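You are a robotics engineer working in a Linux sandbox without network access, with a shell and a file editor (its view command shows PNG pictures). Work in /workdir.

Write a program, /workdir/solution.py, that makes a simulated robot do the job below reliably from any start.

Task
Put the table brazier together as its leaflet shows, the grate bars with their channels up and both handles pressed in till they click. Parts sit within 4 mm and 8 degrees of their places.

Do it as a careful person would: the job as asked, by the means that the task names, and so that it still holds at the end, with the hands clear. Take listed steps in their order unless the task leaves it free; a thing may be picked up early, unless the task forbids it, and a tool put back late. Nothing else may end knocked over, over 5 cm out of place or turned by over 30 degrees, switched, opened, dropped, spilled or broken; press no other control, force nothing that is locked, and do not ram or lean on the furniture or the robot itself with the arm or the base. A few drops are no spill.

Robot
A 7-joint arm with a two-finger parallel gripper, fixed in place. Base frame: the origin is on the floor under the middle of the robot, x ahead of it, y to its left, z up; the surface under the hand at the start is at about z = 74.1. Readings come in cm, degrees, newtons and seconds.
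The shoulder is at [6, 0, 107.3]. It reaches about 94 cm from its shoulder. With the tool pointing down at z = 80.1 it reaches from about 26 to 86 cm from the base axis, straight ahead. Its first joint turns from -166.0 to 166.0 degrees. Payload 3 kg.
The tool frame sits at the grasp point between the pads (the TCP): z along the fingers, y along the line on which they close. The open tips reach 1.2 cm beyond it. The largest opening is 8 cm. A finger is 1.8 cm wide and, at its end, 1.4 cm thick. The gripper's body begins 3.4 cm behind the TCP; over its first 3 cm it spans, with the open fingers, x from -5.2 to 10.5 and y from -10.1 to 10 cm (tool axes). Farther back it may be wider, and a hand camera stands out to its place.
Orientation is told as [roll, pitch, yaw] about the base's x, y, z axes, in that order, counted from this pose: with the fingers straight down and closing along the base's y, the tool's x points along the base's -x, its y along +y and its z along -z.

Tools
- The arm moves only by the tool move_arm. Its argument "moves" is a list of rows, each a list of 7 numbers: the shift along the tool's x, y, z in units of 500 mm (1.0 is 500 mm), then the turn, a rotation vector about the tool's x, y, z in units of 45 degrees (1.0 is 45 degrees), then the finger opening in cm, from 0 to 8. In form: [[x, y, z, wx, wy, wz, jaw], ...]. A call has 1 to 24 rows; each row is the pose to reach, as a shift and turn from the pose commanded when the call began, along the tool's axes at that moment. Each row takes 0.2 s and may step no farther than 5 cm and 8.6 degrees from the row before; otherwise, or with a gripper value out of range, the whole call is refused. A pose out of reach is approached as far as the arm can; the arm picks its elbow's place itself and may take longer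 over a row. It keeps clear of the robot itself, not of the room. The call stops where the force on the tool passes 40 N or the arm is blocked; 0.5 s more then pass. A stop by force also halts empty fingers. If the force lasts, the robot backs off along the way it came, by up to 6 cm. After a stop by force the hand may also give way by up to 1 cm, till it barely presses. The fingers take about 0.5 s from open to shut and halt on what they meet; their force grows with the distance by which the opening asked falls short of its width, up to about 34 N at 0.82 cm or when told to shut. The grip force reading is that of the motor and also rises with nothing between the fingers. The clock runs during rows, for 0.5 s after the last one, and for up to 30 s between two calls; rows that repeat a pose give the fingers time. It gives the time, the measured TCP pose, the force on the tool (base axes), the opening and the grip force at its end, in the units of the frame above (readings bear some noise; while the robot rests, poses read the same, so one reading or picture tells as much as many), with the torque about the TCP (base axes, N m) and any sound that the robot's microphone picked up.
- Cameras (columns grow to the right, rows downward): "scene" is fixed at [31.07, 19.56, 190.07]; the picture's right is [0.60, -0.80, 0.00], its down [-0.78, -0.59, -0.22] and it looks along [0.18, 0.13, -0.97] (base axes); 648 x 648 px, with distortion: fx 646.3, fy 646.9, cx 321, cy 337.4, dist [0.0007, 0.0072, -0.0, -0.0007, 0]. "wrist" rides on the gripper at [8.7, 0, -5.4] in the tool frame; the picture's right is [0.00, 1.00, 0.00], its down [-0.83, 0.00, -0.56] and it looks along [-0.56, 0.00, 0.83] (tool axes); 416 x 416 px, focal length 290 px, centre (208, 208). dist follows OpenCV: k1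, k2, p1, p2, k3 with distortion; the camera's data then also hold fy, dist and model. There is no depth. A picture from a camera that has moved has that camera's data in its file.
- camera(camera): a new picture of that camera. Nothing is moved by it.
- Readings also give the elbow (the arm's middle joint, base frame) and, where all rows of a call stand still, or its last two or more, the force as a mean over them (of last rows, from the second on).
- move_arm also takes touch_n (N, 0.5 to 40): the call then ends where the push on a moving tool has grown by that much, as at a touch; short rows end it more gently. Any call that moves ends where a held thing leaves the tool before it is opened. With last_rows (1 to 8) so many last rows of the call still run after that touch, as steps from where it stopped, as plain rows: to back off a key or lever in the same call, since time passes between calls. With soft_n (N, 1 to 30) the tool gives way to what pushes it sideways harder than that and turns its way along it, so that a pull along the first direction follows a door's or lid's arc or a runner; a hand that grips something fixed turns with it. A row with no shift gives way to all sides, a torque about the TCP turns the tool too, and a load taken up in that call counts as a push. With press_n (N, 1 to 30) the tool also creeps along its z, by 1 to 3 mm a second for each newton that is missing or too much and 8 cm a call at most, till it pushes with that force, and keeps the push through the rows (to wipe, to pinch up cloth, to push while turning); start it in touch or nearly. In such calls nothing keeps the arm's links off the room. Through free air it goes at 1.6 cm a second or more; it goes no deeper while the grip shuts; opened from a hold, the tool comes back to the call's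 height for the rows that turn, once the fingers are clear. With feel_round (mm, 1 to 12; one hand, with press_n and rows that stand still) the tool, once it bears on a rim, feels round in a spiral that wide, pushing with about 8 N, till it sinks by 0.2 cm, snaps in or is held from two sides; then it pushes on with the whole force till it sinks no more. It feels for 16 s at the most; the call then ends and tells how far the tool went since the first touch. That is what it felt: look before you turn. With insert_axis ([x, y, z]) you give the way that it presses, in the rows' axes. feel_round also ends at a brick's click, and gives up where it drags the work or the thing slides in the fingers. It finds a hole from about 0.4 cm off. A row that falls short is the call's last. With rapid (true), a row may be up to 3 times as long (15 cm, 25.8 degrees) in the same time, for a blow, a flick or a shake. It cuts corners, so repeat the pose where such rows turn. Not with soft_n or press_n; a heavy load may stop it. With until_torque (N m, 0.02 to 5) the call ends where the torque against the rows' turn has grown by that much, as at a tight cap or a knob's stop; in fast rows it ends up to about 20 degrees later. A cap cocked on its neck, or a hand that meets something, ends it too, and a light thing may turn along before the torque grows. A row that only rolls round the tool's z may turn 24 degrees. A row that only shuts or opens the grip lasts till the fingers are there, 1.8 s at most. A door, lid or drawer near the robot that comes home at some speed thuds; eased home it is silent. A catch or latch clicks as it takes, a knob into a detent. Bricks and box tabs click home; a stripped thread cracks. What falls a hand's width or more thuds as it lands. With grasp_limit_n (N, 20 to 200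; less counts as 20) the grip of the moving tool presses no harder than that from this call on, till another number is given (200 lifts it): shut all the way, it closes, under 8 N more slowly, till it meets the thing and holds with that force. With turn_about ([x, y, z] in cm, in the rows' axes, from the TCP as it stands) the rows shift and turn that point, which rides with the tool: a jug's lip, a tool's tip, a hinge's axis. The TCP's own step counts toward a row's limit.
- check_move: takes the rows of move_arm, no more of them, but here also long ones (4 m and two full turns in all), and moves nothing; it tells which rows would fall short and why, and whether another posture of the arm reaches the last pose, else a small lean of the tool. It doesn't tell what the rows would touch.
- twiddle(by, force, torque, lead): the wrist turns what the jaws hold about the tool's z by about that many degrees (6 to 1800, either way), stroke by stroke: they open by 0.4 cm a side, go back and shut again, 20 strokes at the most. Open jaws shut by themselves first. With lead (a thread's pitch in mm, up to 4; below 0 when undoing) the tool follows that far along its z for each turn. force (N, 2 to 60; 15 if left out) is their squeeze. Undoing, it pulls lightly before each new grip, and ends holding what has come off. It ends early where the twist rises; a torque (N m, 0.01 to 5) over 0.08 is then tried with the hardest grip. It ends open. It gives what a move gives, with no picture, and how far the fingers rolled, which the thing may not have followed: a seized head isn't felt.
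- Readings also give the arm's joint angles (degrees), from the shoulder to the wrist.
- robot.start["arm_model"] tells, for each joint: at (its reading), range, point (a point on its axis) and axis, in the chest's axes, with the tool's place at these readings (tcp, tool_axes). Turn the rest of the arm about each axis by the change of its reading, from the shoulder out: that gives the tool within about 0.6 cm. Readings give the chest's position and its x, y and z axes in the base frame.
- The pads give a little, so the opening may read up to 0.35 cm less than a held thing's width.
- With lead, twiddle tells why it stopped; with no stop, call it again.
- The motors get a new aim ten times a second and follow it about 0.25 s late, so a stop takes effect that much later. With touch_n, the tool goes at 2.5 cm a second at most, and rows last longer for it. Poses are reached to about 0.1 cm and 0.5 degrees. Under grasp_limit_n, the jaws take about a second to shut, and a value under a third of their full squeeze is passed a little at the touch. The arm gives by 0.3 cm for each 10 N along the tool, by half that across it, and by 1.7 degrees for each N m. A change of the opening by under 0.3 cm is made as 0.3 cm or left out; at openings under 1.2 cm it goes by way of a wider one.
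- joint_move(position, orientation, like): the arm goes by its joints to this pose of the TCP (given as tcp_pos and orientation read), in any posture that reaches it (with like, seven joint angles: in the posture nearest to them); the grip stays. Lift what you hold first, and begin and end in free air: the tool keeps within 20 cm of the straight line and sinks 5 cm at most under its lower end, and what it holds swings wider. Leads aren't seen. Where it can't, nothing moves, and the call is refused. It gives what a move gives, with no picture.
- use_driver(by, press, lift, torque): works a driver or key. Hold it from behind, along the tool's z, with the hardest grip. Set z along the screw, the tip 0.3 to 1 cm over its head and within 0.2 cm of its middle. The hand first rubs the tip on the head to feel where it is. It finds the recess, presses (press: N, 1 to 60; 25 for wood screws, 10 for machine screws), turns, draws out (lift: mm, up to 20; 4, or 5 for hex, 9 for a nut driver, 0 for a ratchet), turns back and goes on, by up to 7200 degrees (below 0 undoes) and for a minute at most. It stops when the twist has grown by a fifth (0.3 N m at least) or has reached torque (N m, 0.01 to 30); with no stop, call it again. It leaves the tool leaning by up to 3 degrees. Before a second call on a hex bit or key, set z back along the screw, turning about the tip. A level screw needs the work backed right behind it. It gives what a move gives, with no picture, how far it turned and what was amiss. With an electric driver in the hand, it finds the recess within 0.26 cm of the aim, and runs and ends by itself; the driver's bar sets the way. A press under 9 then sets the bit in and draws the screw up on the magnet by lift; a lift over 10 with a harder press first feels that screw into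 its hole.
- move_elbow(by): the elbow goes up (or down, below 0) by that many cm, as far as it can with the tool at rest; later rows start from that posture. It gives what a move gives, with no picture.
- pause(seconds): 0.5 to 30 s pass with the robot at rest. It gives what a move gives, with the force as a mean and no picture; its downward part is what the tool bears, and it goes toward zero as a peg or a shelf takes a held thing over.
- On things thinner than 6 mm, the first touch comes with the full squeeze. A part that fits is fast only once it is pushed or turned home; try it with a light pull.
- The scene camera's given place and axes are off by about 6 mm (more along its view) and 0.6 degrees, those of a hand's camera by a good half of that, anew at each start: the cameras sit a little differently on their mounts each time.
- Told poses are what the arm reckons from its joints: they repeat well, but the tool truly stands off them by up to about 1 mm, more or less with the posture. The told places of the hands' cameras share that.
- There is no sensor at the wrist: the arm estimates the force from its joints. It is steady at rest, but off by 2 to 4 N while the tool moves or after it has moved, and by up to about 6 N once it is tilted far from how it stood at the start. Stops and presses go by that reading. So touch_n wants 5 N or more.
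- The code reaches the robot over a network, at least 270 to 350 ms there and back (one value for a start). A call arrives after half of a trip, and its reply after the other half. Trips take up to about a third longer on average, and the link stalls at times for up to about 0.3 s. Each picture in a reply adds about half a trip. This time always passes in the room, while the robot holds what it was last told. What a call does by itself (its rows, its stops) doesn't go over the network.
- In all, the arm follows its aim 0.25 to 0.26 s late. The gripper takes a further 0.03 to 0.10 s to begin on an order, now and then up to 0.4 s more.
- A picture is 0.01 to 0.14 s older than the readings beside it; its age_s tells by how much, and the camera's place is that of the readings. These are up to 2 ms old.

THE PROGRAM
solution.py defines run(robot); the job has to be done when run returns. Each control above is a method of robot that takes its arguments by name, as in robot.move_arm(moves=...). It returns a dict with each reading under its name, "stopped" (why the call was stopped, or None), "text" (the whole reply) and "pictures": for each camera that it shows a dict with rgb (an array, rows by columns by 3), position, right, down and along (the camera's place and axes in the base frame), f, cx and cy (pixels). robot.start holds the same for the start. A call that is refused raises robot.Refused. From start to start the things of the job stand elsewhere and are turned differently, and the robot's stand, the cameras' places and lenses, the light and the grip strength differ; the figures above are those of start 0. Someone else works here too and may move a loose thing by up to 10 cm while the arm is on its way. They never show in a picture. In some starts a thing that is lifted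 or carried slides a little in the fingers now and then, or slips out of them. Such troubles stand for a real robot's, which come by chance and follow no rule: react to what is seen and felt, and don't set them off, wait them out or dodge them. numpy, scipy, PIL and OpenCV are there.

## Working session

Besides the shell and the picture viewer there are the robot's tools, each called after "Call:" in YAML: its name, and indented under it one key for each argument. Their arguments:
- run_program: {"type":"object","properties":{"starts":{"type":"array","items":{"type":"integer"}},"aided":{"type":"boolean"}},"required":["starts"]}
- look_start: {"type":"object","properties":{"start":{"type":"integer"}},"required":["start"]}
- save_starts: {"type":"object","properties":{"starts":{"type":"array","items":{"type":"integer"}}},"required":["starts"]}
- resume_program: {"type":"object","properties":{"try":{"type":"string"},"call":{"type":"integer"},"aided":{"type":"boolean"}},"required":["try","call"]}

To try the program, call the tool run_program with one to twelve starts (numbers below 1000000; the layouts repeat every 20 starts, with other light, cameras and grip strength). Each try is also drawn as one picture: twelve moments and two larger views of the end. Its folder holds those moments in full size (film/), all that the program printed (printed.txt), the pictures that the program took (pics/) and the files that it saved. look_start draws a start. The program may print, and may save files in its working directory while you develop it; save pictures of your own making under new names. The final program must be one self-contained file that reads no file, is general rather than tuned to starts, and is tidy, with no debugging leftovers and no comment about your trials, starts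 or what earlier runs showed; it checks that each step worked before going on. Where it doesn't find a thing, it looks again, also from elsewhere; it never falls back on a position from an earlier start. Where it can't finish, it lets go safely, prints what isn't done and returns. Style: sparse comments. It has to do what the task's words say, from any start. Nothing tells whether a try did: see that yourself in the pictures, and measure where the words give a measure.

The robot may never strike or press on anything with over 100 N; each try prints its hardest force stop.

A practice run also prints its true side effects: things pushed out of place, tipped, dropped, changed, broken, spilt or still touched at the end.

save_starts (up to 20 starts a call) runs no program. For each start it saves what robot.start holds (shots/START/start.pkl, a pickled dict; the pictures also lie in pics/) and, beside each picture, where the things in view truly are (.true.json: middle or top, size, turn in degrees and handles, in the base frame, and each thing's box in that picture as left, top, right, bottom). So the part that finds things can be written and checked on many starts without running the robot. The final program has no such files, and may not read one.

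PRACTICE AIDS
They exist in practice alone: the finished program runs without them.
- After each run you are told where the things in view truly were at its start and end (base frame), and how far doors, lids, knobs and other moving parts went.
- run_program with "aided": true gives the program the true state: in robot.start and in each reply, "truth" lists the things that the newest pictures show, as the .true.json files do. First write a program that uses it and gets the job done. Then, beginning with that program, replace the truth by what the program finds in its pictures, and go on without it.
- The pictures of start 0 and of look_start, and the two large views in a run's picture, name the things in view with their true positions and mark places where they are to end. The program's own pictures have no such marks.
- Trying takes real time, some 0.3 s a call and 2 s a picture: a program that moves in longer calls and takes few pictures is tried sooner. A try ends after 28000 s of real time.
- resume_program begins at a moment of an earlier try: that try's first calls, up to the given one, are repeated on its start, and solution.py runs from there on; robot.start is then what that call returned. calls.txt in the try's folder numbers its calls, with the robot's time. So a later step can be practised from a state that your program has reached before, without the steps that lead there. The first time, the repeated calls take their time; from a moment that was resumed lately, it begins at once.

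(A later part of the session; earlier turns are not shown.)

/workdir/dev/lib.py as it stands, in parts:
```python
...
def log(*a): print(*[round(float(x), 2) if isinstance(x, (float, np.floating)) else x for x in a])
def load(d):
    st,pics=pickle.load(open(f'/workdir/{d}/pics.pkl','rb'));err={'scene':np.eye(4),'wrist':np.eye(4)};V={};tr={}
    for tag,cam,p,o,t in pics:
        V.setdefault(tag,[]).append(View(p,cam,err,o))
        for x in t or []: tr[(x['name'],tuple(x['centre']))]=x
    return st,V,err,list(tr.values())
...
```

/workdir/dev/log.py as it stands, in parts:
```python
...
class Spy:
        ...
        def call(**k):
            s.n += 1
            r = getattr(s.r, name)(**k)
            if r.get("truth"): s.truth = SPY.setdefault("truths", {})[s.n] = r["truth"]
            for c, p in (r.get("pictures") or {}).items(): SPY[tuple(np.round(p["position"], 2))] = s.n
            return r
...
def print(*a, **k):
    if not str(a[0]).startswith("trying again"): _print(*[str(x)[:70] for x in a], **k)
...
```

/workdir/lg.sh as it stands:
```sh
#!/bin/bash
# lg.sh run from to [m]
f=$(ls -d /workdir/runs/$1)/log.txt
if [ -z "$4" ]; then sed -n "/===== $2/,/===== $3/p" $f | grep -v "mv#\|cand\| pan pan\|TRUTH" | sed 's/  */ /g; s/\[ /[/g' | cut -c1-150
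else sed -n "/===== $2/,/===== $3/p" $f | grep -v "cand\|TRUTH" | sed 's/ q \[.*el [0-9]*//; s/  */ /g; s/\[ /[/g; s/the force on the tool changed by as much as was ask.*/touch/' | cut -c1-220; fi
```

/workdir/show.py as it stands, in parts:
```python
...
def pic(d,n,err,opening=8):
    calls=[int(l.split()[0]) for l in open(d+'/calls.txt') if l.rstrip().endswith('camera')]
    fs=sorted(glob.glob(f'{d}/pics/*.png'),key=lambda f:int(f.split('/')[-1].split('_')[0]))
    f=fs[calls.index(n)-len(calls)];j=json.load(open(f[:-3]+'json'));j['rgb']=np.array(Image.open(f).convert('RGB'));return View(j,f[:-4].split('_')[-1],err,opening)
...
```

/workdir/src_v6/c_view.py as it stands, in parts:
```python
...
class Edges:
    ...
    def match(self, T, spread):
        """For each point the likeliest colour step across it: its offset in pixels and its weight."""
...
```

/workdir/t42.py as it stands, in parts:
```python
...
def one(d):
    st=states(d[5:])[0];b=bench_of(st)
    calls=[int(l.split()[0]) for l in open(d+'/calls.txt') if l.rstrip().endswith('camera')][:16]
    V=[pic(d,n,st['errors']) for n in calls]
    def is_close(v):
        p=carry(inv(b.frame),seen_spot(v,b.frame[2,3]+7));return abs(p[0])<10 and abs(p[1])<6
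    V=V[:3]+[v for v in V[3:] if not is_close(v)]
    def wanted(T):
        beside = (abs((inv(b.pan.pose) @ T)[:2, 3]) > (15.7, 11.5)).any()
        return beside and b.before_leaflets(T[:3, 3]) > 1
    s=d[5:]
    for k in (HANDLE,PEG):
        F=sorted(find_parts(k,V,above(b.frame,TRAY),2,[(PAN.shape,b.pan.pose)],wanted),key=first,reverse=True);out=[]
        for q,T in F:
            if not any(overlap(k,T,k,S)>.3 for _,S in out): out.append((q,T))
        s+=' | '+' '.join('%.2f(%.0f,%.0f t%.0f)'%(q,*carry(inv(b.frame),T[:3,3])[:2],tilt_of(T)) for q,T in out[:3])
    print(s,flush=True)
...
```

Call:
run_program:
  starts: [100,101,104,105]
  aided: true

```text
start 100: the program ran to its end; ended at 911 s after 466 calls; force stops 0; side effects: none; picture: runs/043_start100/film.png
truly, at the start (base frame, cm): brazier pan middle [55.5, 39.6, 79.2], turned -48.0 degrees; grate bar middle [20.6, 48.5, 77.1], turned 54.0 degrees; grate bar middle [22.6, 51.2, 77.1], turned 54.0 degrees; grate bar middle [24.6, 54.0, 77.1], turned 54.0 degrees; grate bar middle [26.6, 56.7, 77.1], turned 54.0 degrees; grate bar middle [28.6, 59.5, 77.1], turned 54.0 degrees; grate bar middle [30.6, 62.3, 77.1], turned 54.0 degrees; grate bar middle [32.6, 65.0, 77.1], turned 54.0 degrees; grate bar middle [34.6, 67.8, 77.1], turned 54.0 degrees; grate bar middle [36.6, 70.5, 77.1], turned 54.0 degrees; grate comb middle [41.5, 27.0, 76.9], turned -51.0 degrees; grate comb middle [44.4, 29.4, 76.9], turned -51.0 degrees; grease gutter middle [38.1, 24.2, 76.1], turned -51.0 degrees; small firebrick middle [66.3, -3.3, 76.1], turned -121.0 degrees; small firebrick middle [68.7, 8.0, 76.2], turned 42.0 degrees; small firebrick middle [74.3, 13.1, 76.2], turned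 42.0 degrees
truly, at the end (base frame, cm): brazier pan middle [55.6, 39.6, 79.2], turned -48.0 degrees; grate bar middle [64.5, 31.6, 85.5], turned -48.0 degrees; grate bar middle [62.5, 33.8, 85.5], turned -48.0 degrees; grate bar middle [60.4, 36.0, 85.5], turned -48.0 degrees; grate bar middle [58.4, 38.2, 85.5], turned -48.0 degrees; grate bar middle [56.4, 40.5, 85.5], turned -48.0 degrees; grate bar middle [54.4, 42.7, 85.5], turned -48.0 degrees; grate bar middle [52.4, 44.9, 85.5], turned -48.0 degrees; grate bar middle [50.3, 47.1, 85.5], turned -48.0 degrees; grate bar middle [48.3, 49.4, 85.5], turned -48.0 degrees; grate comb middle [61.6, 45.2, 84.1], turned -48.0 degrees; grate comb middle [52.8, 37.2, 84.1], turned -48.0 degrees; grease gutter middle [49.7, 34.3, 83.0], turned -48.0 degrees; small firebrick middle [51.0, 48.1, 81.2], turned -48.0 degrees; small firebrick middle [63.5, 34.1, 81.2], turned -48.0 degrees; small firebrick middle [55.1, 43.5, 81.2], turned -48.0 degrees
the brazier is assembled

start 101: the program ran to its end; ended at 1095 s after 507 calls; force stops 1, the hardest at 40 N; side effects: none; picture: runs/043_start101/film.png
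truly, at the start (base frame, cm): brazier pan middle [73.6, 15.1, 78.7], turned -94.0 degrees; grate bar middle [55.8, 51.7, 76.6], turned -14.0 degrees; grate bar middle [59.1, 50.9, 76.6], turned -14.0 degrees; grate bar middle [62.4, 50.0, 76.6], turned -14.0 degrees; grate bar middle [65.7, 49.2, 76.6], turned -14.0 degrees; grate bar middle [69.0, 48.4, 76.6], turned -14.0 degrees; grate bar middle [72.3, 47.5, 76.6], turned -14.0 degrees; grate bar middle [75.6, 46.7, 76.6], turned -14.0 degrees; grate bar middle [78.9, 45.9, 76.6], turned -14.0 degrees; grate bar middle [82.2, 45.0, 76.6], turned -14.0 degrees; grate comb middle [55.6, 17.4, 76.3], turned -93.0 degrees; grate comb middle [59.4, 17.2, 76.3], turned -93.0 degrees; grease gutter middle [51.2, 17.7, 75.5], turned -93.0 degrees; small firebrick middle [52.1, -15.3, 75.6], turned -104.0 degrees; small firebrick middle [60.5, -21.6, 75.6], turned -7.0 degrees; small firebrick middle [68.0, -22.5, 75.6], turned -7.0 degrees
truly, at the end (base frame, cm): brazier pan middle [73.7, 15.2, 78.7], turned -94.0 degrees; grate bar middle [74.1, 3.2, 85.0], turned -94.0 degrees; grate bar middle [74.3, 6.2, 85.0], turned -94.0 degrees; grate bar middle [74.5, 9.2, 85.0], turned -94.0 degrees; grate bar middle [74.7, 12.2, 85.0], turned -94.0 degrees; grate bar middle [74.9, 15.2, 85.0], turned -94.0 degrees; grate bar middle [75.2, 18.2, 85.0], turned -94.0 degrees; grate bar middle [75.4, 21.2, 85.0], turned -94.0 degrees; grate bar middle [75.6, 24.2, 85.0], turned -94.0 degrees; grate bar middle [81.3, 45.2, 76.6], turned -14.0 degrees; grate comb middle [81.9, 14.7, 83.5], turned -94.0 degrees; grate comb middle [70.1, 15.6, 83.5], turned -94.0 degrees; grease gutter middle [65.8, 15.8, 82.4], turned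 -94.0 degrees; small firebrick middle [76.2, 18.2, 80.6], turned -94.0 degrees; small firebrick middle [76.7, 24.4, 80.6], turned -94.0 degrees; small firebrick middle [75.2, 5.7, 80.6], turned -94.0 degrees
not done: grate bar 9, handle 1, handle 2

start 104: the program ran to its end; ended at 980 s after 466 calls; force stops 0; side effects: none; picture: runs/043_start104/film.png
truly, at the start (base frame, cm): brazier pan middle [64.4, 16.3, 78.1], turned -82.0 degrees; grate bar middle [42.1, 49.7, 76.0], turned 3.0 degrees; grate bar middle [45.5, 49.9, 76.0], turned 3.0 degrees; grate bar middle [48.9, 50.1, 76.0], turned 3.0 degrees; grate bar middle [52.3, 50.2, 76.0], turned 3.0 degrees; grate bar middle [55.7, 50.4, 76.0], turned 3.0 degrees; grate bar middle [59.1, 50.6, 76.0], turned 3.0 degrees; grate bar middle [62.5, 50.8, 76.0], turned 3.0 degrees; grate bar middle [65.9, 51.0, 76.0], turned 3.0 degrees; grate bar middle [69.3, 51.2, 76.0], turned 3.0 degrees; grate comb middle [41.9, 18.7, 75.8], turned -80.0 degrees; grate comb middle [45.6, 19.4, 75.8], turned -80.0 degrees; grease gutter middle [37.6, 18.0, 75.0], turned -80.0 degrees; small firebrick middle [45.2, -20.6, 75.1], turned 9.0 degrees; small firebrick middle [52.8, -23.5, 75.1], turned 26.0 degrees; small firebrick middle [60.2, -18.2, 75.1], turned 9.0 degrees
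truly, at the end (base frame, cm): brazier pan middle [64.4, 16.3, 78.1], turned -82.0 degrees; grate bar middle [67.3, 4.6, 84.4], turned -82.0 degrees; grate bar middle [66.9, 7.6, 84.4], turned -82.0 degrees; grate bar middle [66.4, 10.6, 84.4], turned -82.0 degrees; grate bar middle [66.1, 13.5, 84.4], turned -82.0 degrees; grate bar middle [65.6, 16.5, 84.4], turned -82.0 degrees; grate bar middle [65.3, 19.5, 84.4], turned -82.0 degrees; grate bar middle [64.9, 22.5, 84.4], turned -82.0 degrees; grate bar middle [64.5, 25.4, 84.4], turned -82.0 degrees; grate bar middle [64.0, 28.4, 84.4], turned -82.0 degrees; grate comb middle [72.5, 17.5, 83.0], turned -82.0 degrees; grate comb middle [60.8, 15.9, 83.0], turned -82.0 degrees; grease gutter middle [56.6, 15.2, 81.9], turned -82.0 degrees; small firebrick middle [67.9, 7.3, 80.1], turned -82.0 degrees; small firebrick middle [65.4, 25.9, 80.1], turned 98.0 degrees; small firebrick middle [66.2, 19.7, 80.1], turned -82.0 degrees
the brazier is assembled

start 105: the program ran to its end; ended at 958 s after 470 calls; force stops 0; side effects: none; picture: runs/043_start105/film.png
truly, at the start (base frame, cm): brazier pan middle [66.2, 4.1, 78.0], turned -90.0 degrees; grate bar middle [50.8, 34.7, 75.9], turned 12.0 degrees; grate bar middle [54.1, 35.4, 75.9], turned 12.0 degrees; grate bar middle [57.5, 36.1, 75.9], turned 12.0 degrees; grate bar middle [60.8, 36.8, 75.9], turned 12.0 degrees; grate bar middle [64.1, 37.5, 75.9], turned 12.0 degrees; grate bar middle [67.4, 38.2, 75.9], turned 12.0 degrees; grate bar middle [70.8, 38.9, 75.9], turned 12.0 degrees; grate bar middle [74.1, 39.6, 75.9], turned 12.0 degrees; grate bar middle [77.4, 40.3, 75.9], turned 12.0 degrees; grate comb middle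 [47.0, 4.3, 75.7], turned -88.0 degrees; grate comb middle [50.8, 4.4, 75.7], turned -88.0 degrees; grease gutter middle [42.6, 4.2, 74.9], turned -88.0 degrees; small firebrick middle [48.7, -30.3, 75.0], turned 2.0 degrees; small firebrick middle [56.3, -30.0, 75.0], turned 2.0 degrees; small firebrick middle [63.9, -29.7, 75.0], turned 2.0 degrees
truly, at the end (base frame, cm): brazier pan middle [66.2, 4.2, 78.0], turned -90.0 degrees; grate bar middle [67.5, -7.7, 84.3], turned -90.0 degrees; grate bar middle [67.6, -4.7, 84.3], turned -90.0 degrees; grate bar middle [67.5, -1.8, 84.3], turned -90.0 degrees; grate bar middle [67.4, 1.3, 84.3], turned -90.0 degrees; grate bar middle [67.4, 4.2, 84.3], turned -90.0 degrees; grate bar middle [67.4, 7.2, 84.3], turned -90.0 degrees; grate bar middle [67.5, 10.2, 84.3], turned -90.0 degrees; grate bar middle [67.5, 13.2, 84.3], turned -90.0 degrees; grate bar middle [67.4, 16.3, 84.3], turned -90.0 degrees; grate comb middle [74.4, 4.3, 82.9], turned -90.0 degrees; grate comb middle [62.6, 4.3, 82.9], turned -90.0 degrees; grease gutter middle [58.2, 4.2, 81.8], turned -90.0 degrees; small firebrick middle [68.5, 13.5, 80.0], turned -90.0 degrees; small firebrick middle [68.5, -5.2, 80.0], turned -90.0 degrees; small firebrick middle [68.5, 7.4, 80.0], turned -90.0 degrees
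the brazier is assembled
```

```bash
cd /workdir && ./lg.sh 043_start101 "grate bar 9" "zzz" m | head -70 | cut -c1-200
```

```text
===== grate bar 9
NOTE pull grate bar [-4.08 1.01 0. ] 12.0
 mv#395 t816.6 n13 [68.71 48.46 80.01] [0. -12.2 30.8] miss [-0.09 -0.07 -0.03 0.05 -0.2 0.21] F [-3.3 -1. 1.1] M [0.18 -0.35 -0.07] jaw 0.5 0.44 0.1 {'stops so far': '1, the hardest at 40 N'}
 mv#396 t820.7 n16 [68.62 48.57 76.05] [0. -12. 31.4] miss [-0.23 0.07 -0.76 -0.08 0. -0.37] F [-0.1 1.6 2.4] M [0.01 0.11 -0.13] jaw 0.5 0.48 0.4 {'touch_n': 6} stopped in row 16: touch
 mv#397 t826.3 n24 [64.97 49.67 76.04] [0. -12.6 31.3] miss [-0.4 -0.15 0.09 0.02 -0.6 0.1 ] F [2.1 -1.2 13.3] M [-0.09 -0.05 0.01] jaw 0.5 0.44 0.1 {'press_n': 12} {'stops so far': '1, the hardest at
 mv#398 t828.3 n6 [64.68 49.61 79.15] [0. -12.1 31.4] miss [0.47 0.1 0.81 -0.02 0.5 -0.1 ] F [-0.9 -0.1 1.3] M [-0.24 0.13 -0.09] jaw 0.5 0.44 0.1 {'stops so far': '1, the hardest at 40 N'}
NOTE survey
 mv#399 t830.0 n4 [64.73 49.62 87.26] [0. -12. 31.4] miss [0.18 0.03 0.41 -0.01 0.35 -0.05] F [-1.5 -1.2 -0.2] M [0.24 -0.11 -0.11] jaw 0.5 0.44 0.1 {'stops so far': '1, the hardest at 40 N'}
 mv#400 t833.7 n14 [35. 26.92 111.94] [0.3 6.4 42.8] miss [-0.04 0.13 -0. -0.29 0.2 -0.12] F [-1.7 -0.4 -0.4] M [0.18 0.16 -0.07] jaw 8.0 7.99 0.1 {'stops so far': '1, the hardest at 40 N'}
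 mv#402 t838.0 n14 [44.48 8.66 112. ] [0.1 6.3 12.4] miss [0.09 0. -0.05 -0.13 0.1 0.28] F [0.3 2.5 0.7] M [-0.2 0.13 -0.03] jaw 8.0 7.99 0.1 {'stops so far': '1, the hardest at 40 N'}
 mv#404 t842.2 n14 [43.65 -11.74 111.99] [-0.2 6.1 -17.6] miss [0.09 0. -0.04 0.17 -0.1 0.28] F [-1.9 1.9 0.9] M [-0.13 -0.1 0.03] jaw 8.0 7.99 0.1 {'stops so far': '1, the hardest at 40 N'}
 #405 pan pan moved [-0.06 0.06 0. -0. -0. -0. ] support 0.61 err [-0.09 0.05 -0.04] tilt 0.0 0
 mv#406 t847.7 n12 [60.64 -16.02 94.83] [-0.1 26.5 -4. ] miss [-0.04 0.04 0. 0.13 0.3 -0.07] F [-0.7 0.3 1.8] M [-0.12 0.22 -0.01] jaw 8.0 7.99 0.0 {'stops so far': '1, the hardest at 40 N'}
 mv#408 t849.9 n4 [69.29 -14.7 94.7 ] [-0.2 14.4 -4.3] miss [0.02 -0.02 -0.06 0.15 0.2 0.22] F [-0.2 1.8 -0.3] M [-0.18 0.24 -0.01] jaw 8.0 7.99 0.1 {'stops so far': '1, the hardest at 40 N'}
NOTE unwind
 mv#411 t853.8 n4 [69.28 -14.66 95.67] [-0.2 14.3 -4.2] miss [0.01 0.03 0.04 0.1 -0. 0.01] F [-1.8 2. 1.1] M [-0.1 0. -0.09] jaw 8.0 7.99 0.1 {'stops so far': '1, the hardest at 40 N'}
 mv#412 t856.7 n10 [48.8 -10.02 99.65] [0.1 -0.3 -13.2] miss [0.04 -0.08 0.05 -0.1 -0.3 0.12] F [-2.6 0.7 0.6] M [0.02 -0.11 -0.22] jaw 8.0 7.99 0.0 {'stops so far': '1, the hardest at 40 N'}
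 mv#414 t865.7 n13 [56.28 16.43 94.93] [-0.1 22.2 -3.8] miss [0.15 0.1 0.01 0.2 -0. -0.26] F [-1.1 -0.7 0.9] M [0.14 0.11 -0.06] jaw 8.0 7.99 0.0 {'stops so far': '1, the hardest at 40 N'}
 mv#416 t868.6 n8 [66.03 40.16 94.76] [0.1 14.4 -3.9] miss [0.08 -0.01 -0.1 -0.06 0.2 -0.17] F [0.6 1. 0.1] M [0.03 0.2 0.08] jaw 8.0 7.99 0.1 {'stops so far': '1, the hardest at 40 N'}
 mv#418 t870.7 n4 [59.69 43.34 94.91] [0.2 26.1 -3.9] miss [0.04 -0.04 -0.05 -0.12 -0.1 -0.16] F [-0.2 -1.4 0.2] M [0.27 0.09 -0.25] jaw 8.0 7.99 0.1 {'stops so far': '1, the hardest at 40 N'}
 mv#420 t874.9 n14 [66.88 41.25 94.62] [-0.1 14.1 85.9] miss [-0.05 0.02 0.01 0.09 -0.1 0.02] F [-0.7 0.4 1.8] M [0.18 0.04 0.04] jaw 8.0 7.99 0.2 {'stops so far': '1, the hardest at 40 N'}
 mv#422 t878.1 n9 [56.63 16.74 94.92] [0.2 24.1 86. ] miss [0.06 0.07 -0.02 -0.17 -0.1 -0.07] F [2. 1.5 0.7] M [0.03 0.36 -0.28] jaw 8.0 7.99 0.2 {'stops so far': '1, the hardest at 40 N'}
 mv#424 t881.5 n10 [64.25 -17.49 94.69] [0. 14.3 86. ] miss [-0.02 0.04 -0.06 0.02 0.1 -0.08] F [-0.8 0.6 -0.1] M [0. 0.21 -0.03] jaw 8.0 7.99 0.2 {'stops so far': '1, the hardest at 40 N'}
stock handle 0.7 [27.11 -8.75 0.89] 0.3
stock handle 0.63 [27.59 2.76 0.86] 0.24
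stock grate bar 0.55 [-30.59 6.05 1.99] 0.64
NOTE pull grate bar [-4.07 1.05 0. ] 12.0
 mv#426 t905.2 n22 [68.38 48.66 79.96] [0.1 -12. 45.7] miss [-0.07 -0.08 0.02 -0.13 0. -0.13] F [-1.1 0.3 -0.2] M [-0.03 -0.07 -0.01] jaw 0.5 0.41 0.1 {'stops so far': '1, the hardest at 40 N'}
 mv#427 t909.3 n16 [68.38 48.71 76.07] [0.1 -12.1 45.3] miss [-0.28 -0.04 -0.77 -0.04 -0.1 0.26] F [2. 1.2 3.6] M [-0.1 0.36 0.02] jaw 0.5 0.41 0.0 {'touch_n': 6} stopped in row 16: touch
 mv#428 t915.1 n24 [64.63 49.71 76.03] [0. -12.4 45.2] miss [-0.18 -0.26 0.08 0.12 -0.3 0.1 ] F [2.8 -0.5 11.6] M [-0.12 -0.03 -0.01] jaw 0.5 0.37 0.1 {'press_n': 12} {'stops so far': '1, the hardest 
 mv#429 t917.4 n7 [64.33 49.84 79.36] [0.1 -12. 45.2] miss [0.26 0.3 0.63 -0.1 0.4 0. ] F [0.2 0.1 0.3] M [-0.06 0.06 -0.13] jaw 0.5 0.41 0.1 {'stops so far': '1, the hardest at 40 N'}
NOTE survey
 mv#430 t919.1 n4 [64.36 49.85 87.37] [0.1 -12. 45.2] miss [0.1 0.14 0.32 -0.05 0.2 0. ] F [-2.1 1.7 0.7] M [-0.21 -0.22 -0.34] jaw 0.5 0.41 0.1 {'stops so far': '1, the hardest at 40 N'}
 mv#431 t922.5 n13 [35.09 26.82 111.82] [-0.1 6.2 42.7] miss [-0.05 -0.03 0.12 0.1 0. 0.01] F [-2.3 0.5 0.2] M [0.04 -0.12 -0.16] jaw 8.0 7.99 0.1 {'stops so far': '1, the hardest at 40 N'}
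 mv#433 t926.7 n14 [44.64 8.74 111.95] [0.1 6. 13. ] miss [-0.09 0.02 -0.02 -0.07 -0.2 -0.29] F [0.5 0.6 0.1] M [0.05 -0.01 -0.16] jaw 8.0 7.99 0.1 {'stops so far': '1, the hardest at 40 N'}
 mv#435 t930.9 n14 [43.74 -11.74 112.09] [-0.2 6.1 -17.4] miss [0.02 0. -0.15 0.19 -0.1 0.11] F [-0.2 0.9 0.9] M [0.02 0.07 -0.02] jaw 8.0 7.99 0.0 {'stops so far': '1, the hardest at 40 N'}
 #436 pan pan moved [0.01 0.01 -0. 0. 0. -0.02] support 0.61 err [-0.08 0.07 -0.04] tilt 0.0 0
 mv#437 t936.4 n12 [60.6 -16.02 94.85] [0. 26.4 -3.9] miss [0.01 0.04 -0. 0.08 0.2 -0.16] F [-0.3 -0.3 -0.2] M [0.06 0.08 -0.26] jaw 8.0 7.99 0.1 {'stops so far': '1, the hardest at 40 N'}
 mv#439 t938.9 n5 [69.37 -14.67 94.67] [0. 14.2 -4.2] miss [-0.06 0.01 -0.05 -0.03 0. 0.12] F [-0.5 0.9 1.7] M [-0.27 0.21 -0.03] jaw 8.0 7.99 0.1 {'stops so far': '1, the hardest at 40 N'}
 mv#441 t942.5 n10 [56.33 16.33 94.84] [-0.4 22.2 -4. ] miss [0.07 0.01 0.07 0.43 -0. -0.07] F [-1.9 -0.4 0.3] M [0.06 0.05 -0.04] jaw 8.0 7.99 0.2 {'stops so far': '1, the hardest at 40 N'}
 mv#443 t945.5 n8 [66.06 40.17 94.63] [-0.1 14.3 -4.1] miss [0.02 -0. 0.01 0.09 0.1 0.02] F [-0.5 0.5 -0.3] M [-0.01 0.09 -0.07] jaw 8.0 7.99 0.1 {'stops so far': '1, the hardest at 40 N'}
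 mv#445 t947.7 n4 [59.68 43.41 94.84] [-0.1 26.2 -4.2] miss [0.03 0.03 0.02 0.05 0. 0.11] F [0. -0.8 1. ] M [0.18 0.14 0.01] jaw 8.0 7.99 0.0 {'stops so far': '1, the hardest at 40 N'}
 mv#447 t951.9 n14 [66.96 41.16 94.66] [0. 13.9 86.1] miss [0.04 -0.07 -0.01 0.04 -0.3 -0.17] F [-2.1 1.2 1.5] M [-0.15 -0.05 0.05] jaw 8.0 7.99 0.1 {'stops so far': '1, the hardest at 40 N'}
 mv#449 t955.0 n9 [56.65 16.76 94.77] [0. 23.8 86. ] miss [-0.02 0.05 0.11 0.03 -0.4 -0.07] F [-1.3 0.5 -1.2] M [-0.21 0.14 -0.02] jaw 8.0 7.99 0.0 {'stops so far': '1, the hardest at 40 N'}
 mv#451 t958.5 n10 [64.17 -17.55 94.76] [0. 14.3 85.8] miss [0.06 0.11 -0.11 -0.03 0.1 0.12] F [-1.6 3.1 1.5] M [-0.26 0.13 0.18] jaw 8.0 7.99 0.1 {'stops so far': '1, the hardest at 40 N'}
stock handle 0.71 [27.12 -8.73 0.91] 0.41
stock handle 0.62 [27.6 2.77 0.88] 0.18
stock grate bar 0.56 [-30.63 5.61 2.05] 0.6
MISHAP the hand can't get at the grate bar
 mv#453 t979.9 n17 [68.9 43.04 92.9 ] [-0.2 4.3 -29.1] miss [0.03 0.04 0.14 0.19 0.1 0.07] F [-2.3 -0.3 2. ] M [0.2 -0.13 0.01] jaw 8.0 7.99 0.1 {'stops so far': '1, the hardest at 40 N'}
 mv#455 t983.2 n10 [71.61 39.34 92.82] [-0.1 2.3 31.3] miss [0.02 -0.03 0. 0.11 0.1 -0.33] F [-1.5 1.9 -0.3] M [-0.33 -0.21 0.17] jaw 8.0 7.99 0.1 {'stops so far': '1, the hardest at 40 N'}
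 mv#457 t986.4 n8 [61.94 35.07 93.59] [0.1 32. 61. ] miss [-0.04 -0. -0.01 -0.08 -0.2 -0.03] F [0.5 0.9 0.6] M [-0.04 0.37 -0.03] jaw 8.0 7.99 0.1 {'stops so far': '1, the hardest at 40 N'}
 mv#459 t989.4 n8 [73.56 35.24 93.11] [-0.2 4.4 90.8] miss [0.06 -0.03 -0.07 0.19 0.2 0.17] F [-1.4 1.7 1.8] M [-0.11 0.04 -0.13] jaw 8.0 7.99 0.1 {'stops so far': '1, the hardest at 40 N'}
 mv#461 t993.0 n11 [75.57 38.26 93.4 ] [0.1 9.1 155.9] miss [-0.01 -0.01 0.07 -0.11 -0.1 0.07] F [-2.6 0.2 1.4] M [-0.09 -0.11 -0.07] jaw 8.0 7.99 0.1 {'stops so far': '1, the hardest at 40 N'}
NOTE review
 #462 pan pan moved [0.04 -0.04 0. 0. 0. 0.08] support 0.55 err [-0.04 0.02 -0.04] tilt 0.0 0
 recheck grate bar 0.73 0.08 False None
===== grate bar 9
MISHAP the hand can't get at the grate bar
 mv#463 t1002.2 n24 [69.2 42.82 93.04] [0.1 4.3 -21.4] miss [0.02 0.04 0.01 -0.13 -0.12 0.43] F [-1.7 2.1 0.5] M [-0.11 0.03 0.04] jaw 8.0 7.99 0.0 {'stops so far': '1, the hardest at 40 N'}
 mv#464 t1003.5 n2 [68.96 42.99 92.98] [0. 4.3 -29. ] miss [-0.04 0.03 0.05 0. 0.1 -0.03] F [-1.3 0.7 1. ] M [-0.03 0.01 -0.03] jaw 8.0 7.99 0.0 {'stops so far': '1, the hardest at 40 N'}
 mv#466 t1006.9 n10 [71.64 39.36 92.82] [0. 2.2 31.3] miss [-0.02 -0.03 -0. 0.01 0. -0.33] F [-0.2 2.2 -0.2] M [-0.15 -0.03 -0.02] jaw 8.0 7.99 0.2 {'stops so far': '1, the hardest at 40 N'}
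 mv#468 t1009.8 n8 [61.89 35.03 93.65] [-0.2 32.3 60.8] miss [0.04 0.02 -0.03 0.11 0.1 0.14] F [-1.3 3. -1.2] M [-0.36 0.1 0.02] jaw 8.0 7.99 0.2 {'stops so far': '1, the hardest at 40 N'}
 mv#470 t1012.8 n8 [73.56 35.24 93.02] [0.1 4.1 91.1] miss [0.06 -0.03 0.02 -0.09 -0.1 -0.13] F [-1.7 2.6 0.1] M [-0.52 -0.09 0.03] jaw 8.0 7.99 0.1 {'stops so far': '1, the hardest at 40 N'}
 mv#472 t1016.3 n11 [75.56 38.29 93.46] [-0.1 9.3 156. ] miss [-0.02 -0.03 0. 0.1 0.1 -0.03] F [-0.5 4.2 1.7] M [-0.4 -0.12 -0.02] jaw 8.0 7.99 0.0 {'stops so far': '1, the hardest at 40 N'}
NOTE review
 #473 pan pan moved [-0. 0. 0. 0. -0. 0.04] support 0.55 err [-0.05 0.02 -0.04] tilt 0.0 0
 recheck grate bar 0.74 0.12 False None
===== grate bar 9
MISHAP the hand can't get at the grate bar
```

```bash
cd /workdir && cat > t50.py <<'E'
import glob,re
import numpy as np
for f in sorted(glob.glob('runs/0[2-4]*/log.txt')):
    L=open(f).read().splitlines();last={};pend=None;cur={};out=[]
    for l in L+['x']:
        m=re.match(r'stock (grate bar|comb) \S+ \[(.*)\]',l)
        if m: cur.setdefault(m[1],[]).append(float(m[2].split()[1]))
        elif cur and not l.startswith('stock'):
            if pend and pend[0] in cur and pend[0] in last: out.append(f"{pend[0][-4:]} want {pend[1]:.1f} lean {pend[2]} got {max(last[pend[0]])-max(cur[pend[0]]):.1f}")
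            last.update(cur);cur={};pend=None
        m=re.match(r'NOTE pull (grate bar|comb) \[(.*)\] (\S+)',l)
        if m: pend=m[1],np.linalg.norm([float(x) for x in m[2].split()]),m[3]
    if out: print(f.split('/')[1],'; '.join(out))
E
python3 t50.py; export OMP_NUM_THREADS=1; python3 show.py 043_start101 417 421 456; grep -n "passed its limit" runs/043_start101/log.txt | cut -c1-250
```

```text
023_start61 comb want 4.2 lean 0.0 got 3.3;  bar want 4.2 lean 12.0 got 0.0;  bar want 4.2 lean 12.0 got 0.2
023_start63 comb want 4.2 lean 0.0 got 3.1
023_start66 comb want 4.2 lean 0.0 got 1.7;  bar want 4.2 lean 0.0 got 3.5;  bar want 4.2 lean 0.0 got 3.2
023_start69 comb want 4.2 lean 0.0 got 4.0
023_start71 comb want 4.2 lean 0.0 got 4.0
023_start72 comb want 4.2 lean 0.0 got 1.2
023_start74 comb want 4.2 lean 0.0 got 3.1;  bar want 4.2 lean 12.0 got 3.0;  bar want 4.2 lean 0.0 got 0.8
023_start75 comb want 4.2 lean 0.0 got 3.4
026_start10 comb want 4.2 lean 0.0 got 3.4
026_start21 comb want 4.2 lean 0.0 got 3.9
026_start25 comb want 4.2 lean 0.0 got 3.9
026_start34 comb want 4.2 lean 0.0 got 4.0;  bar want 4.2 lean 12.0 got 3.9
026_start6 comb want 4.2 lean 0.0 got 1.5
028_start13 comb want 4.2 lean 0.0 got 3.8
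029_start11 comb want 4.2 lean 0.0 got 3.0
029_start12 comb want 4.2 lean 0.0 got 4.1
029_start36 comb want 4.2 lean 0.0 got 3.3
036_start80 comb want 4.2 lean 0.0 got 3.9
036_start82 comb want 4.2 lean 0.0 got 3.8
036_start84 comb want 4.2 lean 0.0 got 3.8
036_start85 comb want 4.2 lean 0.0 got 3.8
036_start87 comb want 4.2 lean 0.0 got 4.1
036_start88 comb want 4.2 lean 0.0 got 4.1;  bar want 4.2 lean 0.0 got 3.8
036_start90 comb want 4.2 lean 0.0 got 4.0
036_start93 comb want 4.2 lean 0.0 got 3.9
037_start81 comb want 6.0 lean 0.0 got 5.8
037_start83 comb want 4.2 lean 0.0 got 1.7
037_start86 comb want 4.3 lean 0.0 got 3.5;  bar want 4.2 lean 0.0 got 3.7;  bar want 4.2 lean 0.0 got 3.1
037_start89 comb want 6.9 lean 0.0 got 6.1
037_start94 comb want 3.9 lean 0.0 got 2.8
037_start95 comb want 6.2 lean 0.0 got 5.4
037_start97 comb want 5.8 lean 0.0 got 5.6
037_start98 comb want 4.4 lean 0.0 got 2.0
039_start42 comb want 4.6 lean 0.0 got 4.3
039_start45 comb want 5.0 lean 0.0 got 4.8
039_start47 comb want 6.5 lean 0.0 got 5.7
039_start49 comb want 7.0 lean 0.0 got 6.6
039_start56 comb want 5.4 lean 0.0 got 4.8
043_start100 comb want 5.3 lean 0.0 got 4.5
043_start101 comb want 6.0 lean 0.0 got 5.1;  bar want 4.2 lean 12.0 got 0.4;  bar want 4.2 lean 12.0 got 0.4
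043_start104 comb want 2.3 lean 0.0 got 2.3
043_start105 comb want 5.0 lean 0.0 got 4.2
135:   mv#68 t151.3 n2 [75.29  5.69 81.92] [-8.2 -0.3 -4.1] miss [-0.03 -0.23 -0.1   0.2  -0.08  0.11] F [-0.4 -0.4  3.8] M [ 0.01  0.24 -0.04] jaw 4.65 5.0 0.1 q [ 30  49 -29  90  18  48   2] el 122  stopped in row 2: the force on the tool passed it
```

View /workdir/v/a.png

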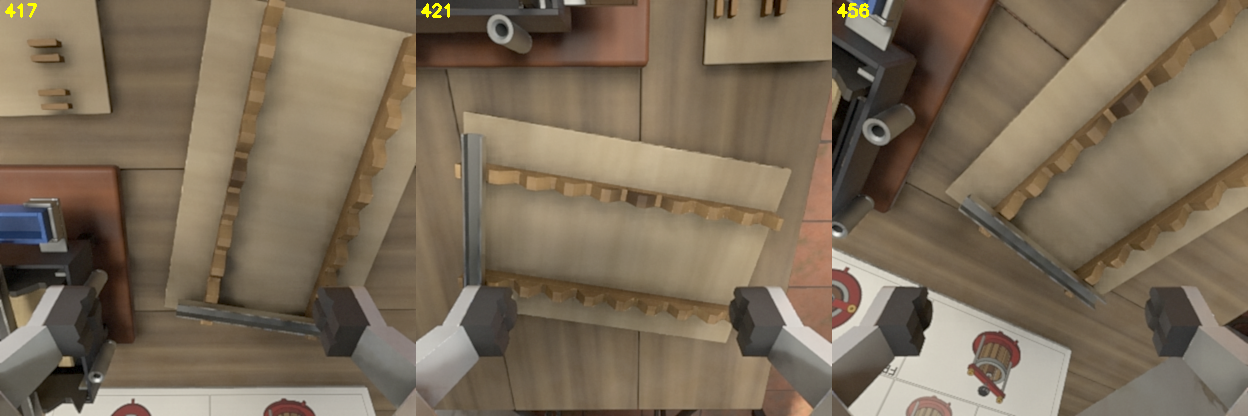

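```bash
cd /workdir && sed -n 108,150p runs/043_start101/log.txt | grep -v TRUTH | sed 's/ q \[.*el [0-9]*//; s/  */ /g; s/\[ /[/g' | cut -c1-200; grep -h "passed its limit" runs/03[67]*/log.txt runs/043*/log.txt | sed 's/ q \[.*el [0-9]*//; s/  */ /g; s/\[ /[/g' | cut -c1-250
```

```text
 mv#50 t113.8 n4 [76.78 27.72 88.04] [0. -0.2 -3.8] miss [0.03 0.02 -0. 0. -0.2 0.02] F [-2.6 -0.5 0.3] M [0.02 -0.27 0. ] jaw 8.0 7.96 0.1 
 mv#52 t116.0 n4 [76.41 20.71 88.08] [0. 0.3 -3.7] miss [-0.06 0. -0.04 0. 0.3 -0.08] F [1.2 1. -0.5] M [-0.22 0.14 -0.13] jaw 8.0 7.96 0.0 
 #53 pan pan moved [-0.06 0.02 0. 0. 0. -0.01] support 0.51 err [-0.04 -0.04 -0.05] tilt 0.0 0
 #53 refit firebrick moved [0.07 -0.08 0.04 -0.1 -0.48 -0.02] support 0.86 err [0.06 -0.02 0.04] tilt 0.49 0
placed firebrick True [0.07 -0.08 0.04 -0.1 -0.48 -0.02]
===== firebrick 2
plan 4.69 [0. 0.] [0. 0.7 -0. ]
 lean 0.31 wrist 58.02 58.09 5.6 [0.87 2.65]
 mv#54 t126.4 n17 [64.08 -21.96 84.56] [-0.2 -0.1 83.1] miss [-0.06 0.01 -0.07 0.2 -0.1 0.15] F [-0.5 0.3 0.8] M [-0.06 0.09 -0.02] jaw 8.0 7.96 0.0 
 #55 refit firebrick moved [-0.06 -0.03 -0.02 -0.56 0.21 0.19] support 0.71 err [-0.08 0.03 -0.06] tilt 0.39 0
 lean 0.09 wrist 58.26 58.07 5.6 [0.85 2.64]
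 mv#56 t128.7 n4 [68.08 -22.44 79.84] [0.1 0.3 83.5] miss [0.01 -0.04 0.02 -0.1 0.21 -0.07] F [-1.7 1.3 2.1] M [-0.07 -0.11 -0.09] jaw 5.6 5.59 0.0 
 #57 refit firebrick moved [-0. -0.03 0.06 -0.56 0.52 0.14] support 0.7 err [-0.07 0.01 -0. ] tilt 0.46 0
 lean 0.42 wrist 58.66 58.08 5.6 [0.91 2.7 ]
 mv#58 t131.0 n4 [67.98 -22.42 78.43] [0.2 -0.1 83.6] miss [-0.01 0.04 -0.01 -0.2 0.32 -0.02] F [-1.2 -0.2 2.8] M [-0.06 -0.14 -0.14] jaw 5.6 5.59 0.1 
 mv#59 t133.1 n6 [68.06 -22.42 76.38] [0. -0.5 83.6] miss [-0.02 -0.04 0.04 -0. -0.08 -0.02] F [0.4 -0.5 1.2] M [0.12 0.1 0.17] jaw 5.6 5.59 0.0 {'touch_n': 7} 
 mv#60 t134.6 n2 [68.05 -22.42 76.4 ] [0. -0.5 83.7] miss [-0.01 -0.01 -0. -0. -0.04 -0.11] F [0.2 -0.6 1.1] M [0.07 0.08 0.14] jaw 0.0 4.37 44.0 
 mv#61 t136.9 n7 [67.97 -22.47 79.42] [0. -0.5 83.7] miss [0.05 0.07 -0.02 -0. -0.02 -0.06] F [-1. 0. -2.8] M [-0.09 -0.17 -0.11] jaw 0.0 4.37 44.0 
put [0. 0. 0.61 -8. -0. -0. ] [0.38 2.45] 61.43 -56.84
 mv#62 t142.4 n22 [75.35 5.94 84.79] [-8. -0.2 -3.9] miss [-0.04 -0.03 -0.09 -0.19 -0.15 -0.17] F [-2.2 -0.6 -0.6] M [-0.16 -0.24 0.16] jaw 0.0 4.37 43.7 
 #63 hold firebrick moved [-0.03 0. 0.05 0. 0.16 -0.04] support 0.78 err [0.06 0.05 0.01] tilt 8.01 8
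 #63 pan pan moved [0.01 -0.04 -0. 0. 0. -0.03] support 0.49 err [-0.03 -0.08 -0.05] tilt 0.0 0
 mv#64 t145.1 n4 [75.34 5.94 84.13] [-8. -0.2 -3.9] miss [-0.05 -0.01 -0.08 -0.01 0. -0.16] F [-0.9 -0.5 -1.2] M [-0.14 0.09 0.2 ] jaw 0.0 4.37 44.1 
 mv#65 t146.2 n1 [75.29 5.92 83.66] [-8. -0.2 -4.4] miss [0. -0.02 -0.01 -0. 0.07 0.33] F [-0.6 0.7 0.6] M [0.01 0.06 0.11] jaw 0.0 4.37 43.6 
 mv#66 t149.2 n8 [75.28 5.9 81.77] [-8. -0.2 -4. ] miss [0.01 -0.04 -0.01 -0.01 0.02 -0.06] F [0.2 -0.5 1.7] M [-0.06 0.01 0. ] jaw 0.0 4.37 44.0 {'touch_n': 6} stopped in row 8: the force on the tool
seated -0.18 [0.2 -0.5 1.7]
 mv#67 t150.2 n1 [75.28 5.9 81.77] [-8. -0.2 -4. ] miss [0. 0. 0.03 0. 0. 0. ] F [0.1 -1.2 1.8] M [-0.02 0. 0.01] jaw 0.0 4.37 44.0 
 mv#68 t151.3 n2 [75.29 5.69 81.92] [-8.2 -0.3 -4.1] miss [-0.03 -0.23 -0.1 0.2 -0.08 0.11] F [-0.4 -0.4 3.8] M [0.01 0.24 -0.04] jaw 4.65 5.0 0.1 stopped in row 2: the force on the tool passed its li
 mv#69 t152.7 n2 [75.31 5.73 81.85] [-8.1 -0.2 -4.1] miss [-0.02 0.05 0.06 -0.1 0.1 -0.01] F [1.2 3.5 2.4] M [-0.1 -0.02 -0.03] jaw 4.65 4.7 0.6 {'stops so far': '1, the hardest at 40 N'}
 mv#70 t155.0 n7 [75.33 5.69 84.29] [-8.2 -0.2 -4.1] miss [-0.03 -0. 0.1 0.05 0.05 -0.01] F [-0.7 -0.1 -1.6] M [-0.02 -0.09 -0.16] jaw 4.65 4.66 0.0 {'stops so far': '1, the hardest at 40 N'}
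 mv#71 t156.7 n4 [75.32 5.67 85.81] [-8.2 -0.2 -4.1] miss [-0.01 -0.03 0.03 0.03 0.02 -0. ] F [-1. 1.8 -0.1] M [-0.14 -0.13 -0.14] jaw 4.65 4.66 0.1 {'stops so far': '1, the hardest at 40 N'}
 mv#72 t158.4 n4 [75.45 9.18 88.04] [-0.1 -0.1 -4.1] miss [0.03 -0.01 0. 0.1 -0.1 -0.02] F [-0.4 -0.2 0.5] M [0.02 0.07 -0.14] jaw 8.0 7.99 0.1 {'stops so far': '1, the hardest at 40 N'}
 mv#74 t160.6 n4 [75.02 2.17 88.05] [0. -0.1 -4.1] miss [-0.04 -0.03 -0.01 -0. -0.1 -0.02] F [-0.1 -0.7 1. ] M [0.19 -0.07 -0.14] jaw 8.0 7.99 0.0 {'stops so far': '1, the hardest at 40 N'}
 #75 pan pan moved [-0.06 0.05 0. 0. -0. 0.02] support 0.49 err [0. -0.02 -0.04] tilt 0.0 0
 #75 refit firebrick moved [-0.02 -0.07 -0. -0.19 -0.68 -0.03] support 0.82 err [0.06 -0.01 0. ] tilt 0.71 0
placed firebrick True [-0.02 -0.07 -0. -0.19 -0.68 -0.03]
===== firebrick 3
plan 3.04 [0. 0.] [-3. 0.45 -0. ]
 lean 0.44 wrist -40.52 38.39 5.6 [0.6 1.69]
 mv#76 t166.2 n12 [53.04 -11.38 84.43] [0. 0.1 -14.1] miss [0.05 0.04 0.02 0. 0.1 -0.05] F [-1. -0.5 1.8] M [0.07 0. 0.02] jaw 8.0 7.99 0.1 {'stops so far': '1, the hardest at 40 N'}
 #77 refit firebrick moved [0.05 -0.01 0.04 -0.97 -0.14 0.06] support 0.77 err [0.04 -0.01 -0.04] tilt 0.3 0
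 lean 0.3 wrist -40.47 38.38 5.6 [0.63 1.72]
 mv#78 t168.5 n4 [49.23 -14.55 79.6 ] [0.1 0. -14.1] miss [0.01 0.04 0.04 -0.1 -0.3 0. ] F [-0.8 -0.6 0.9] M [0.08 0.06 -0.06] jaw 5.6 5.59 0.1 {'stops so far': '1, the hardest at 40 N'}
 mv#259 t560.7 n5 [40.99 12.4 78.44] [-19.6 0.2 94.6] miss [0.17 0.1 1.97 -0.17 0.15 -0.16] F [0.3 -3.1 -1.2] M [0.26 0.39 0.13] jaw 0.0 0.59 22.6 stopped in row 4: the force on the tool passed its limit at 64 N (the {'stops so far': '2, the hardest 
 mv#68 t149.1 n2 [65.29 -9.25 81.3 ] [-8.1 -0.1 -5.6] miss [0.03 -0.25 -0.03 0.3 -0.11 -0.09] F [-0.5 1.4 4. ] M [-0.21 -0.01 -0.04] jaw 4.65 4.98 0.0 stopped in row 2: the force on the tool passed its limit at 40 N (the {'stops so far': '1, the hard
 mv#51 t119.6 n2 [73.45 19.89 82.19] [8.4 0.7 4.7] miss [-0.03 0.2 -0.05 -0.4 -0.31 0.06] F [-3.5 -2.1 4.8] M [0.01 -0.23 -0.2 ] jaw 4.65 4.99 0.0 stopped in row 2: the force on the tool passed its limit at 40 N (the {'stops so far': '1, the hardest 
 mv#66 t142.7 n8 [73.57 9.79 81.74] [-7.9 0.3 -4.5] miss [0.01 -0.06 -0.16 -0.11 0.1 0.26] F [0.3 -1.3 -0.8] M [0.1 0.06 -0.1 ] jaw 0.0 4.38 30.0 {'touch_n': 6} stopped in row 8: the force on the tool passed its limit at 40 N (the {'stops so far': '1
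 mv#414 t908.9 n7 [55.63 58.51 76.62] [-0.1 -11.6 57. ] miss [1.05 0.16 3.88 -0.02 0.6 -0.1 ] F [0.3 -1.8 1.5] M [0.12 -0.05 -0.03] jaw 0.5 0.53 0.0 stopped in row 3: the force on the tool passed its limit at 40 N (the {'stops so far': '1, the hardes
 mv#68 t151.3 n2 [75.29 5.69 81.92] [-8.2 -0.3 -4.1] miss [-0.03 -0.23 -0.1 0.2 -0.08 0.11] F [-0.4 -0.4 3.8] M [0.01 0.24 -0.04] jaw 4.65 5.0 0.1 stopped in row 2: the force on the tool passed its limit at 40 N (the {'stops so far': '1, the hardest 
```

```bash
cd /workdir && cat > pk.py <<'E'
# pk.py run call... : pictures of an unlogged run ; pk.py run : the call pattern
import sys,glob,json
from PIL import Image,ImageDraw
d=glob.glob('runs/'+sys.argv[1])[0]
C=[l.split() for l in open(d+'/calls.txt')]
calls=[int(c[0]) for c in C if c[-1]=='camera']
fs=sorted(glob.glob(f'{d}/pics/*.png'),key=lambda f:int(f.split('/')[-1].split('_')[0]))[-len(calls):]
if len(sys.argv)==2:
    print(' '.join(f"{n}:{','.join('%.0f'%x for x in json.load(open(f[:-3]+'json'))['position'])}" for n,f in zip(calls,fs)))
else:
    ns=[max(c for c in calls if c<=int(a)) for a in sys.argv[2:]];cols=min(3,len(ns)) if len(ns)<7 else 4;S=416 if cols<4 else 320
    W=Image.new('RGB',(S*cols,S*-(-len(ns)//cols)))
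    for i,n in enumerate(ns):
        im=Image.open(fs[calls.index(n)]).convert('RGB').point(lambda v:255*(v/255)**.7).resize((S,S));ImageDraw.Draw(im).text((4,4),str(n),fill=(255,255,0));W.paste(im,(S*(i%cols),S*(i//cols)))
    W.save('v/a.png')
E
python3 pk.py 042_start101 | cut -c1-1900
```

```text
2:30,21,118 4:37,6,118 6:36,-10,118 8:55,-16,103 10:62,-14,102 12:64,9,100 14:70,17,100 16:51,17,103 18:65,23,100 20:59,41,102 22:54,44,103 24:67,34,102 26:73,10,98 28:56,11,103 30:73,6,102 32:64,-24,102 34:55,-30,90 36:59,-30,85 42:68,24,90 52:68,28,93 54:68,21,93 56:68,29,100 58:65,17,99 60:65,17,103 62:74,10,100 64:84,15,101 73:63,32,100 75:61,21,99 77:64,21,103 79:70,13,100 81:80,19,101 90:65,32,100 92:62,20,99 94:65,21,103 96:72,13,100 98:82,19,100 108:67,32,100 110:64,21,99 112:65,20,103 114:73,13,100 116:83,19,100 126:68,32,100 128:65,21,99 130:65,20,103 132:75,13,100 134:85,19,101 145:63,32,100 147:61,21,99 149:64,21,103 151:70,13,100 153:80,19,101 164:65,32,100 166:62,21,99 168:65,21,103 170:72,13,100 172:82,19,101 179:67,30,100 181:64,18,99 183:65,18,103 185:73,11,100 187:83,16,101 189:29,21,118 191:37,7,118 193:36,-9,118 195:55,-16,103 197:62,-14,102 199:50,17,103 201:59,41,102 203:54,44,103 205:66,34,102 207:56,11,103 209:64,-25,102 211:63,-31,90 213:67,-31,85 219:68,24,89 224:68,24,89 230:68,24,89 236:68,24,88 242:67,24,87 248:67,25,87 254:67,24,86 256:67,24,86 261:67,25,87 267:66,25,86 273:66,25,85 279:66,25,84 285:67,25,84 291:67,25,84 293:66,-32,80 300:66,-9,99 302:54,-18,98 304:64,-22,103 306:57,-32,99 308:71,-34,100 310:68,32,99 312:65,20,99 314:65,20,103 316:74,13,100 318:84,19,100 321:65,-9,99 323:54,-17,98 325:64,-22,103 327:57,-31,99 329:71,-34,100 334:67,-30,85 336:68,7,90 346:67,10,93 348:67,3,93 350:45,-9,90 352:41,-13,85 358:65,19,90 366:68,22,93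 368:67,16,93 370:72,-24,92 372:73,-30,85 378:64,13,88 386:67,16,93 388:67,9,93 390:57,-19,91 392:59,-16,87 398:74,15,92 408:57,20,91 410:57,13,91 412:46,3,90 414:50,5,85 419:50,4,85 421:65,3,91 430:68,1,95 432:61,2,95 439:29,22,118 441:37,7,118 443:36,-9,118 445:55,-16,103 447:62,-14,102 449:50,17,103 451:59,41,102 453:54,44,103 455:66,34,102 457:56,11,103 459:64,-25,102 461:45,2,91 463:50,8,87 469:8
```

```bash
cd /workdir && python3 pk.py 042_start101 36 42 52 54 62 96 151 185 219 254 291 316; sed -n 37,52p runs/042_start101/calls.txt | tr '\n' ';'
```

```text
37 88.3 s move_arm;38 90.2 s move_arm;39 91.7 s move_arm;40 94.0 s move_arm;41 99.4 s move_arm;42 99.8 s camera;43 102.1 s move_arm;44 103.2 s move_arm;45 105.7 s move_arm;46 106.8 s move_arm;47 107.9 s move_arm;48 109.2 s move_arm;49 111.5 s move_arm;50 113.7 s move_arm;51 115.4 s move_arm;52 115.7 s camera;
```

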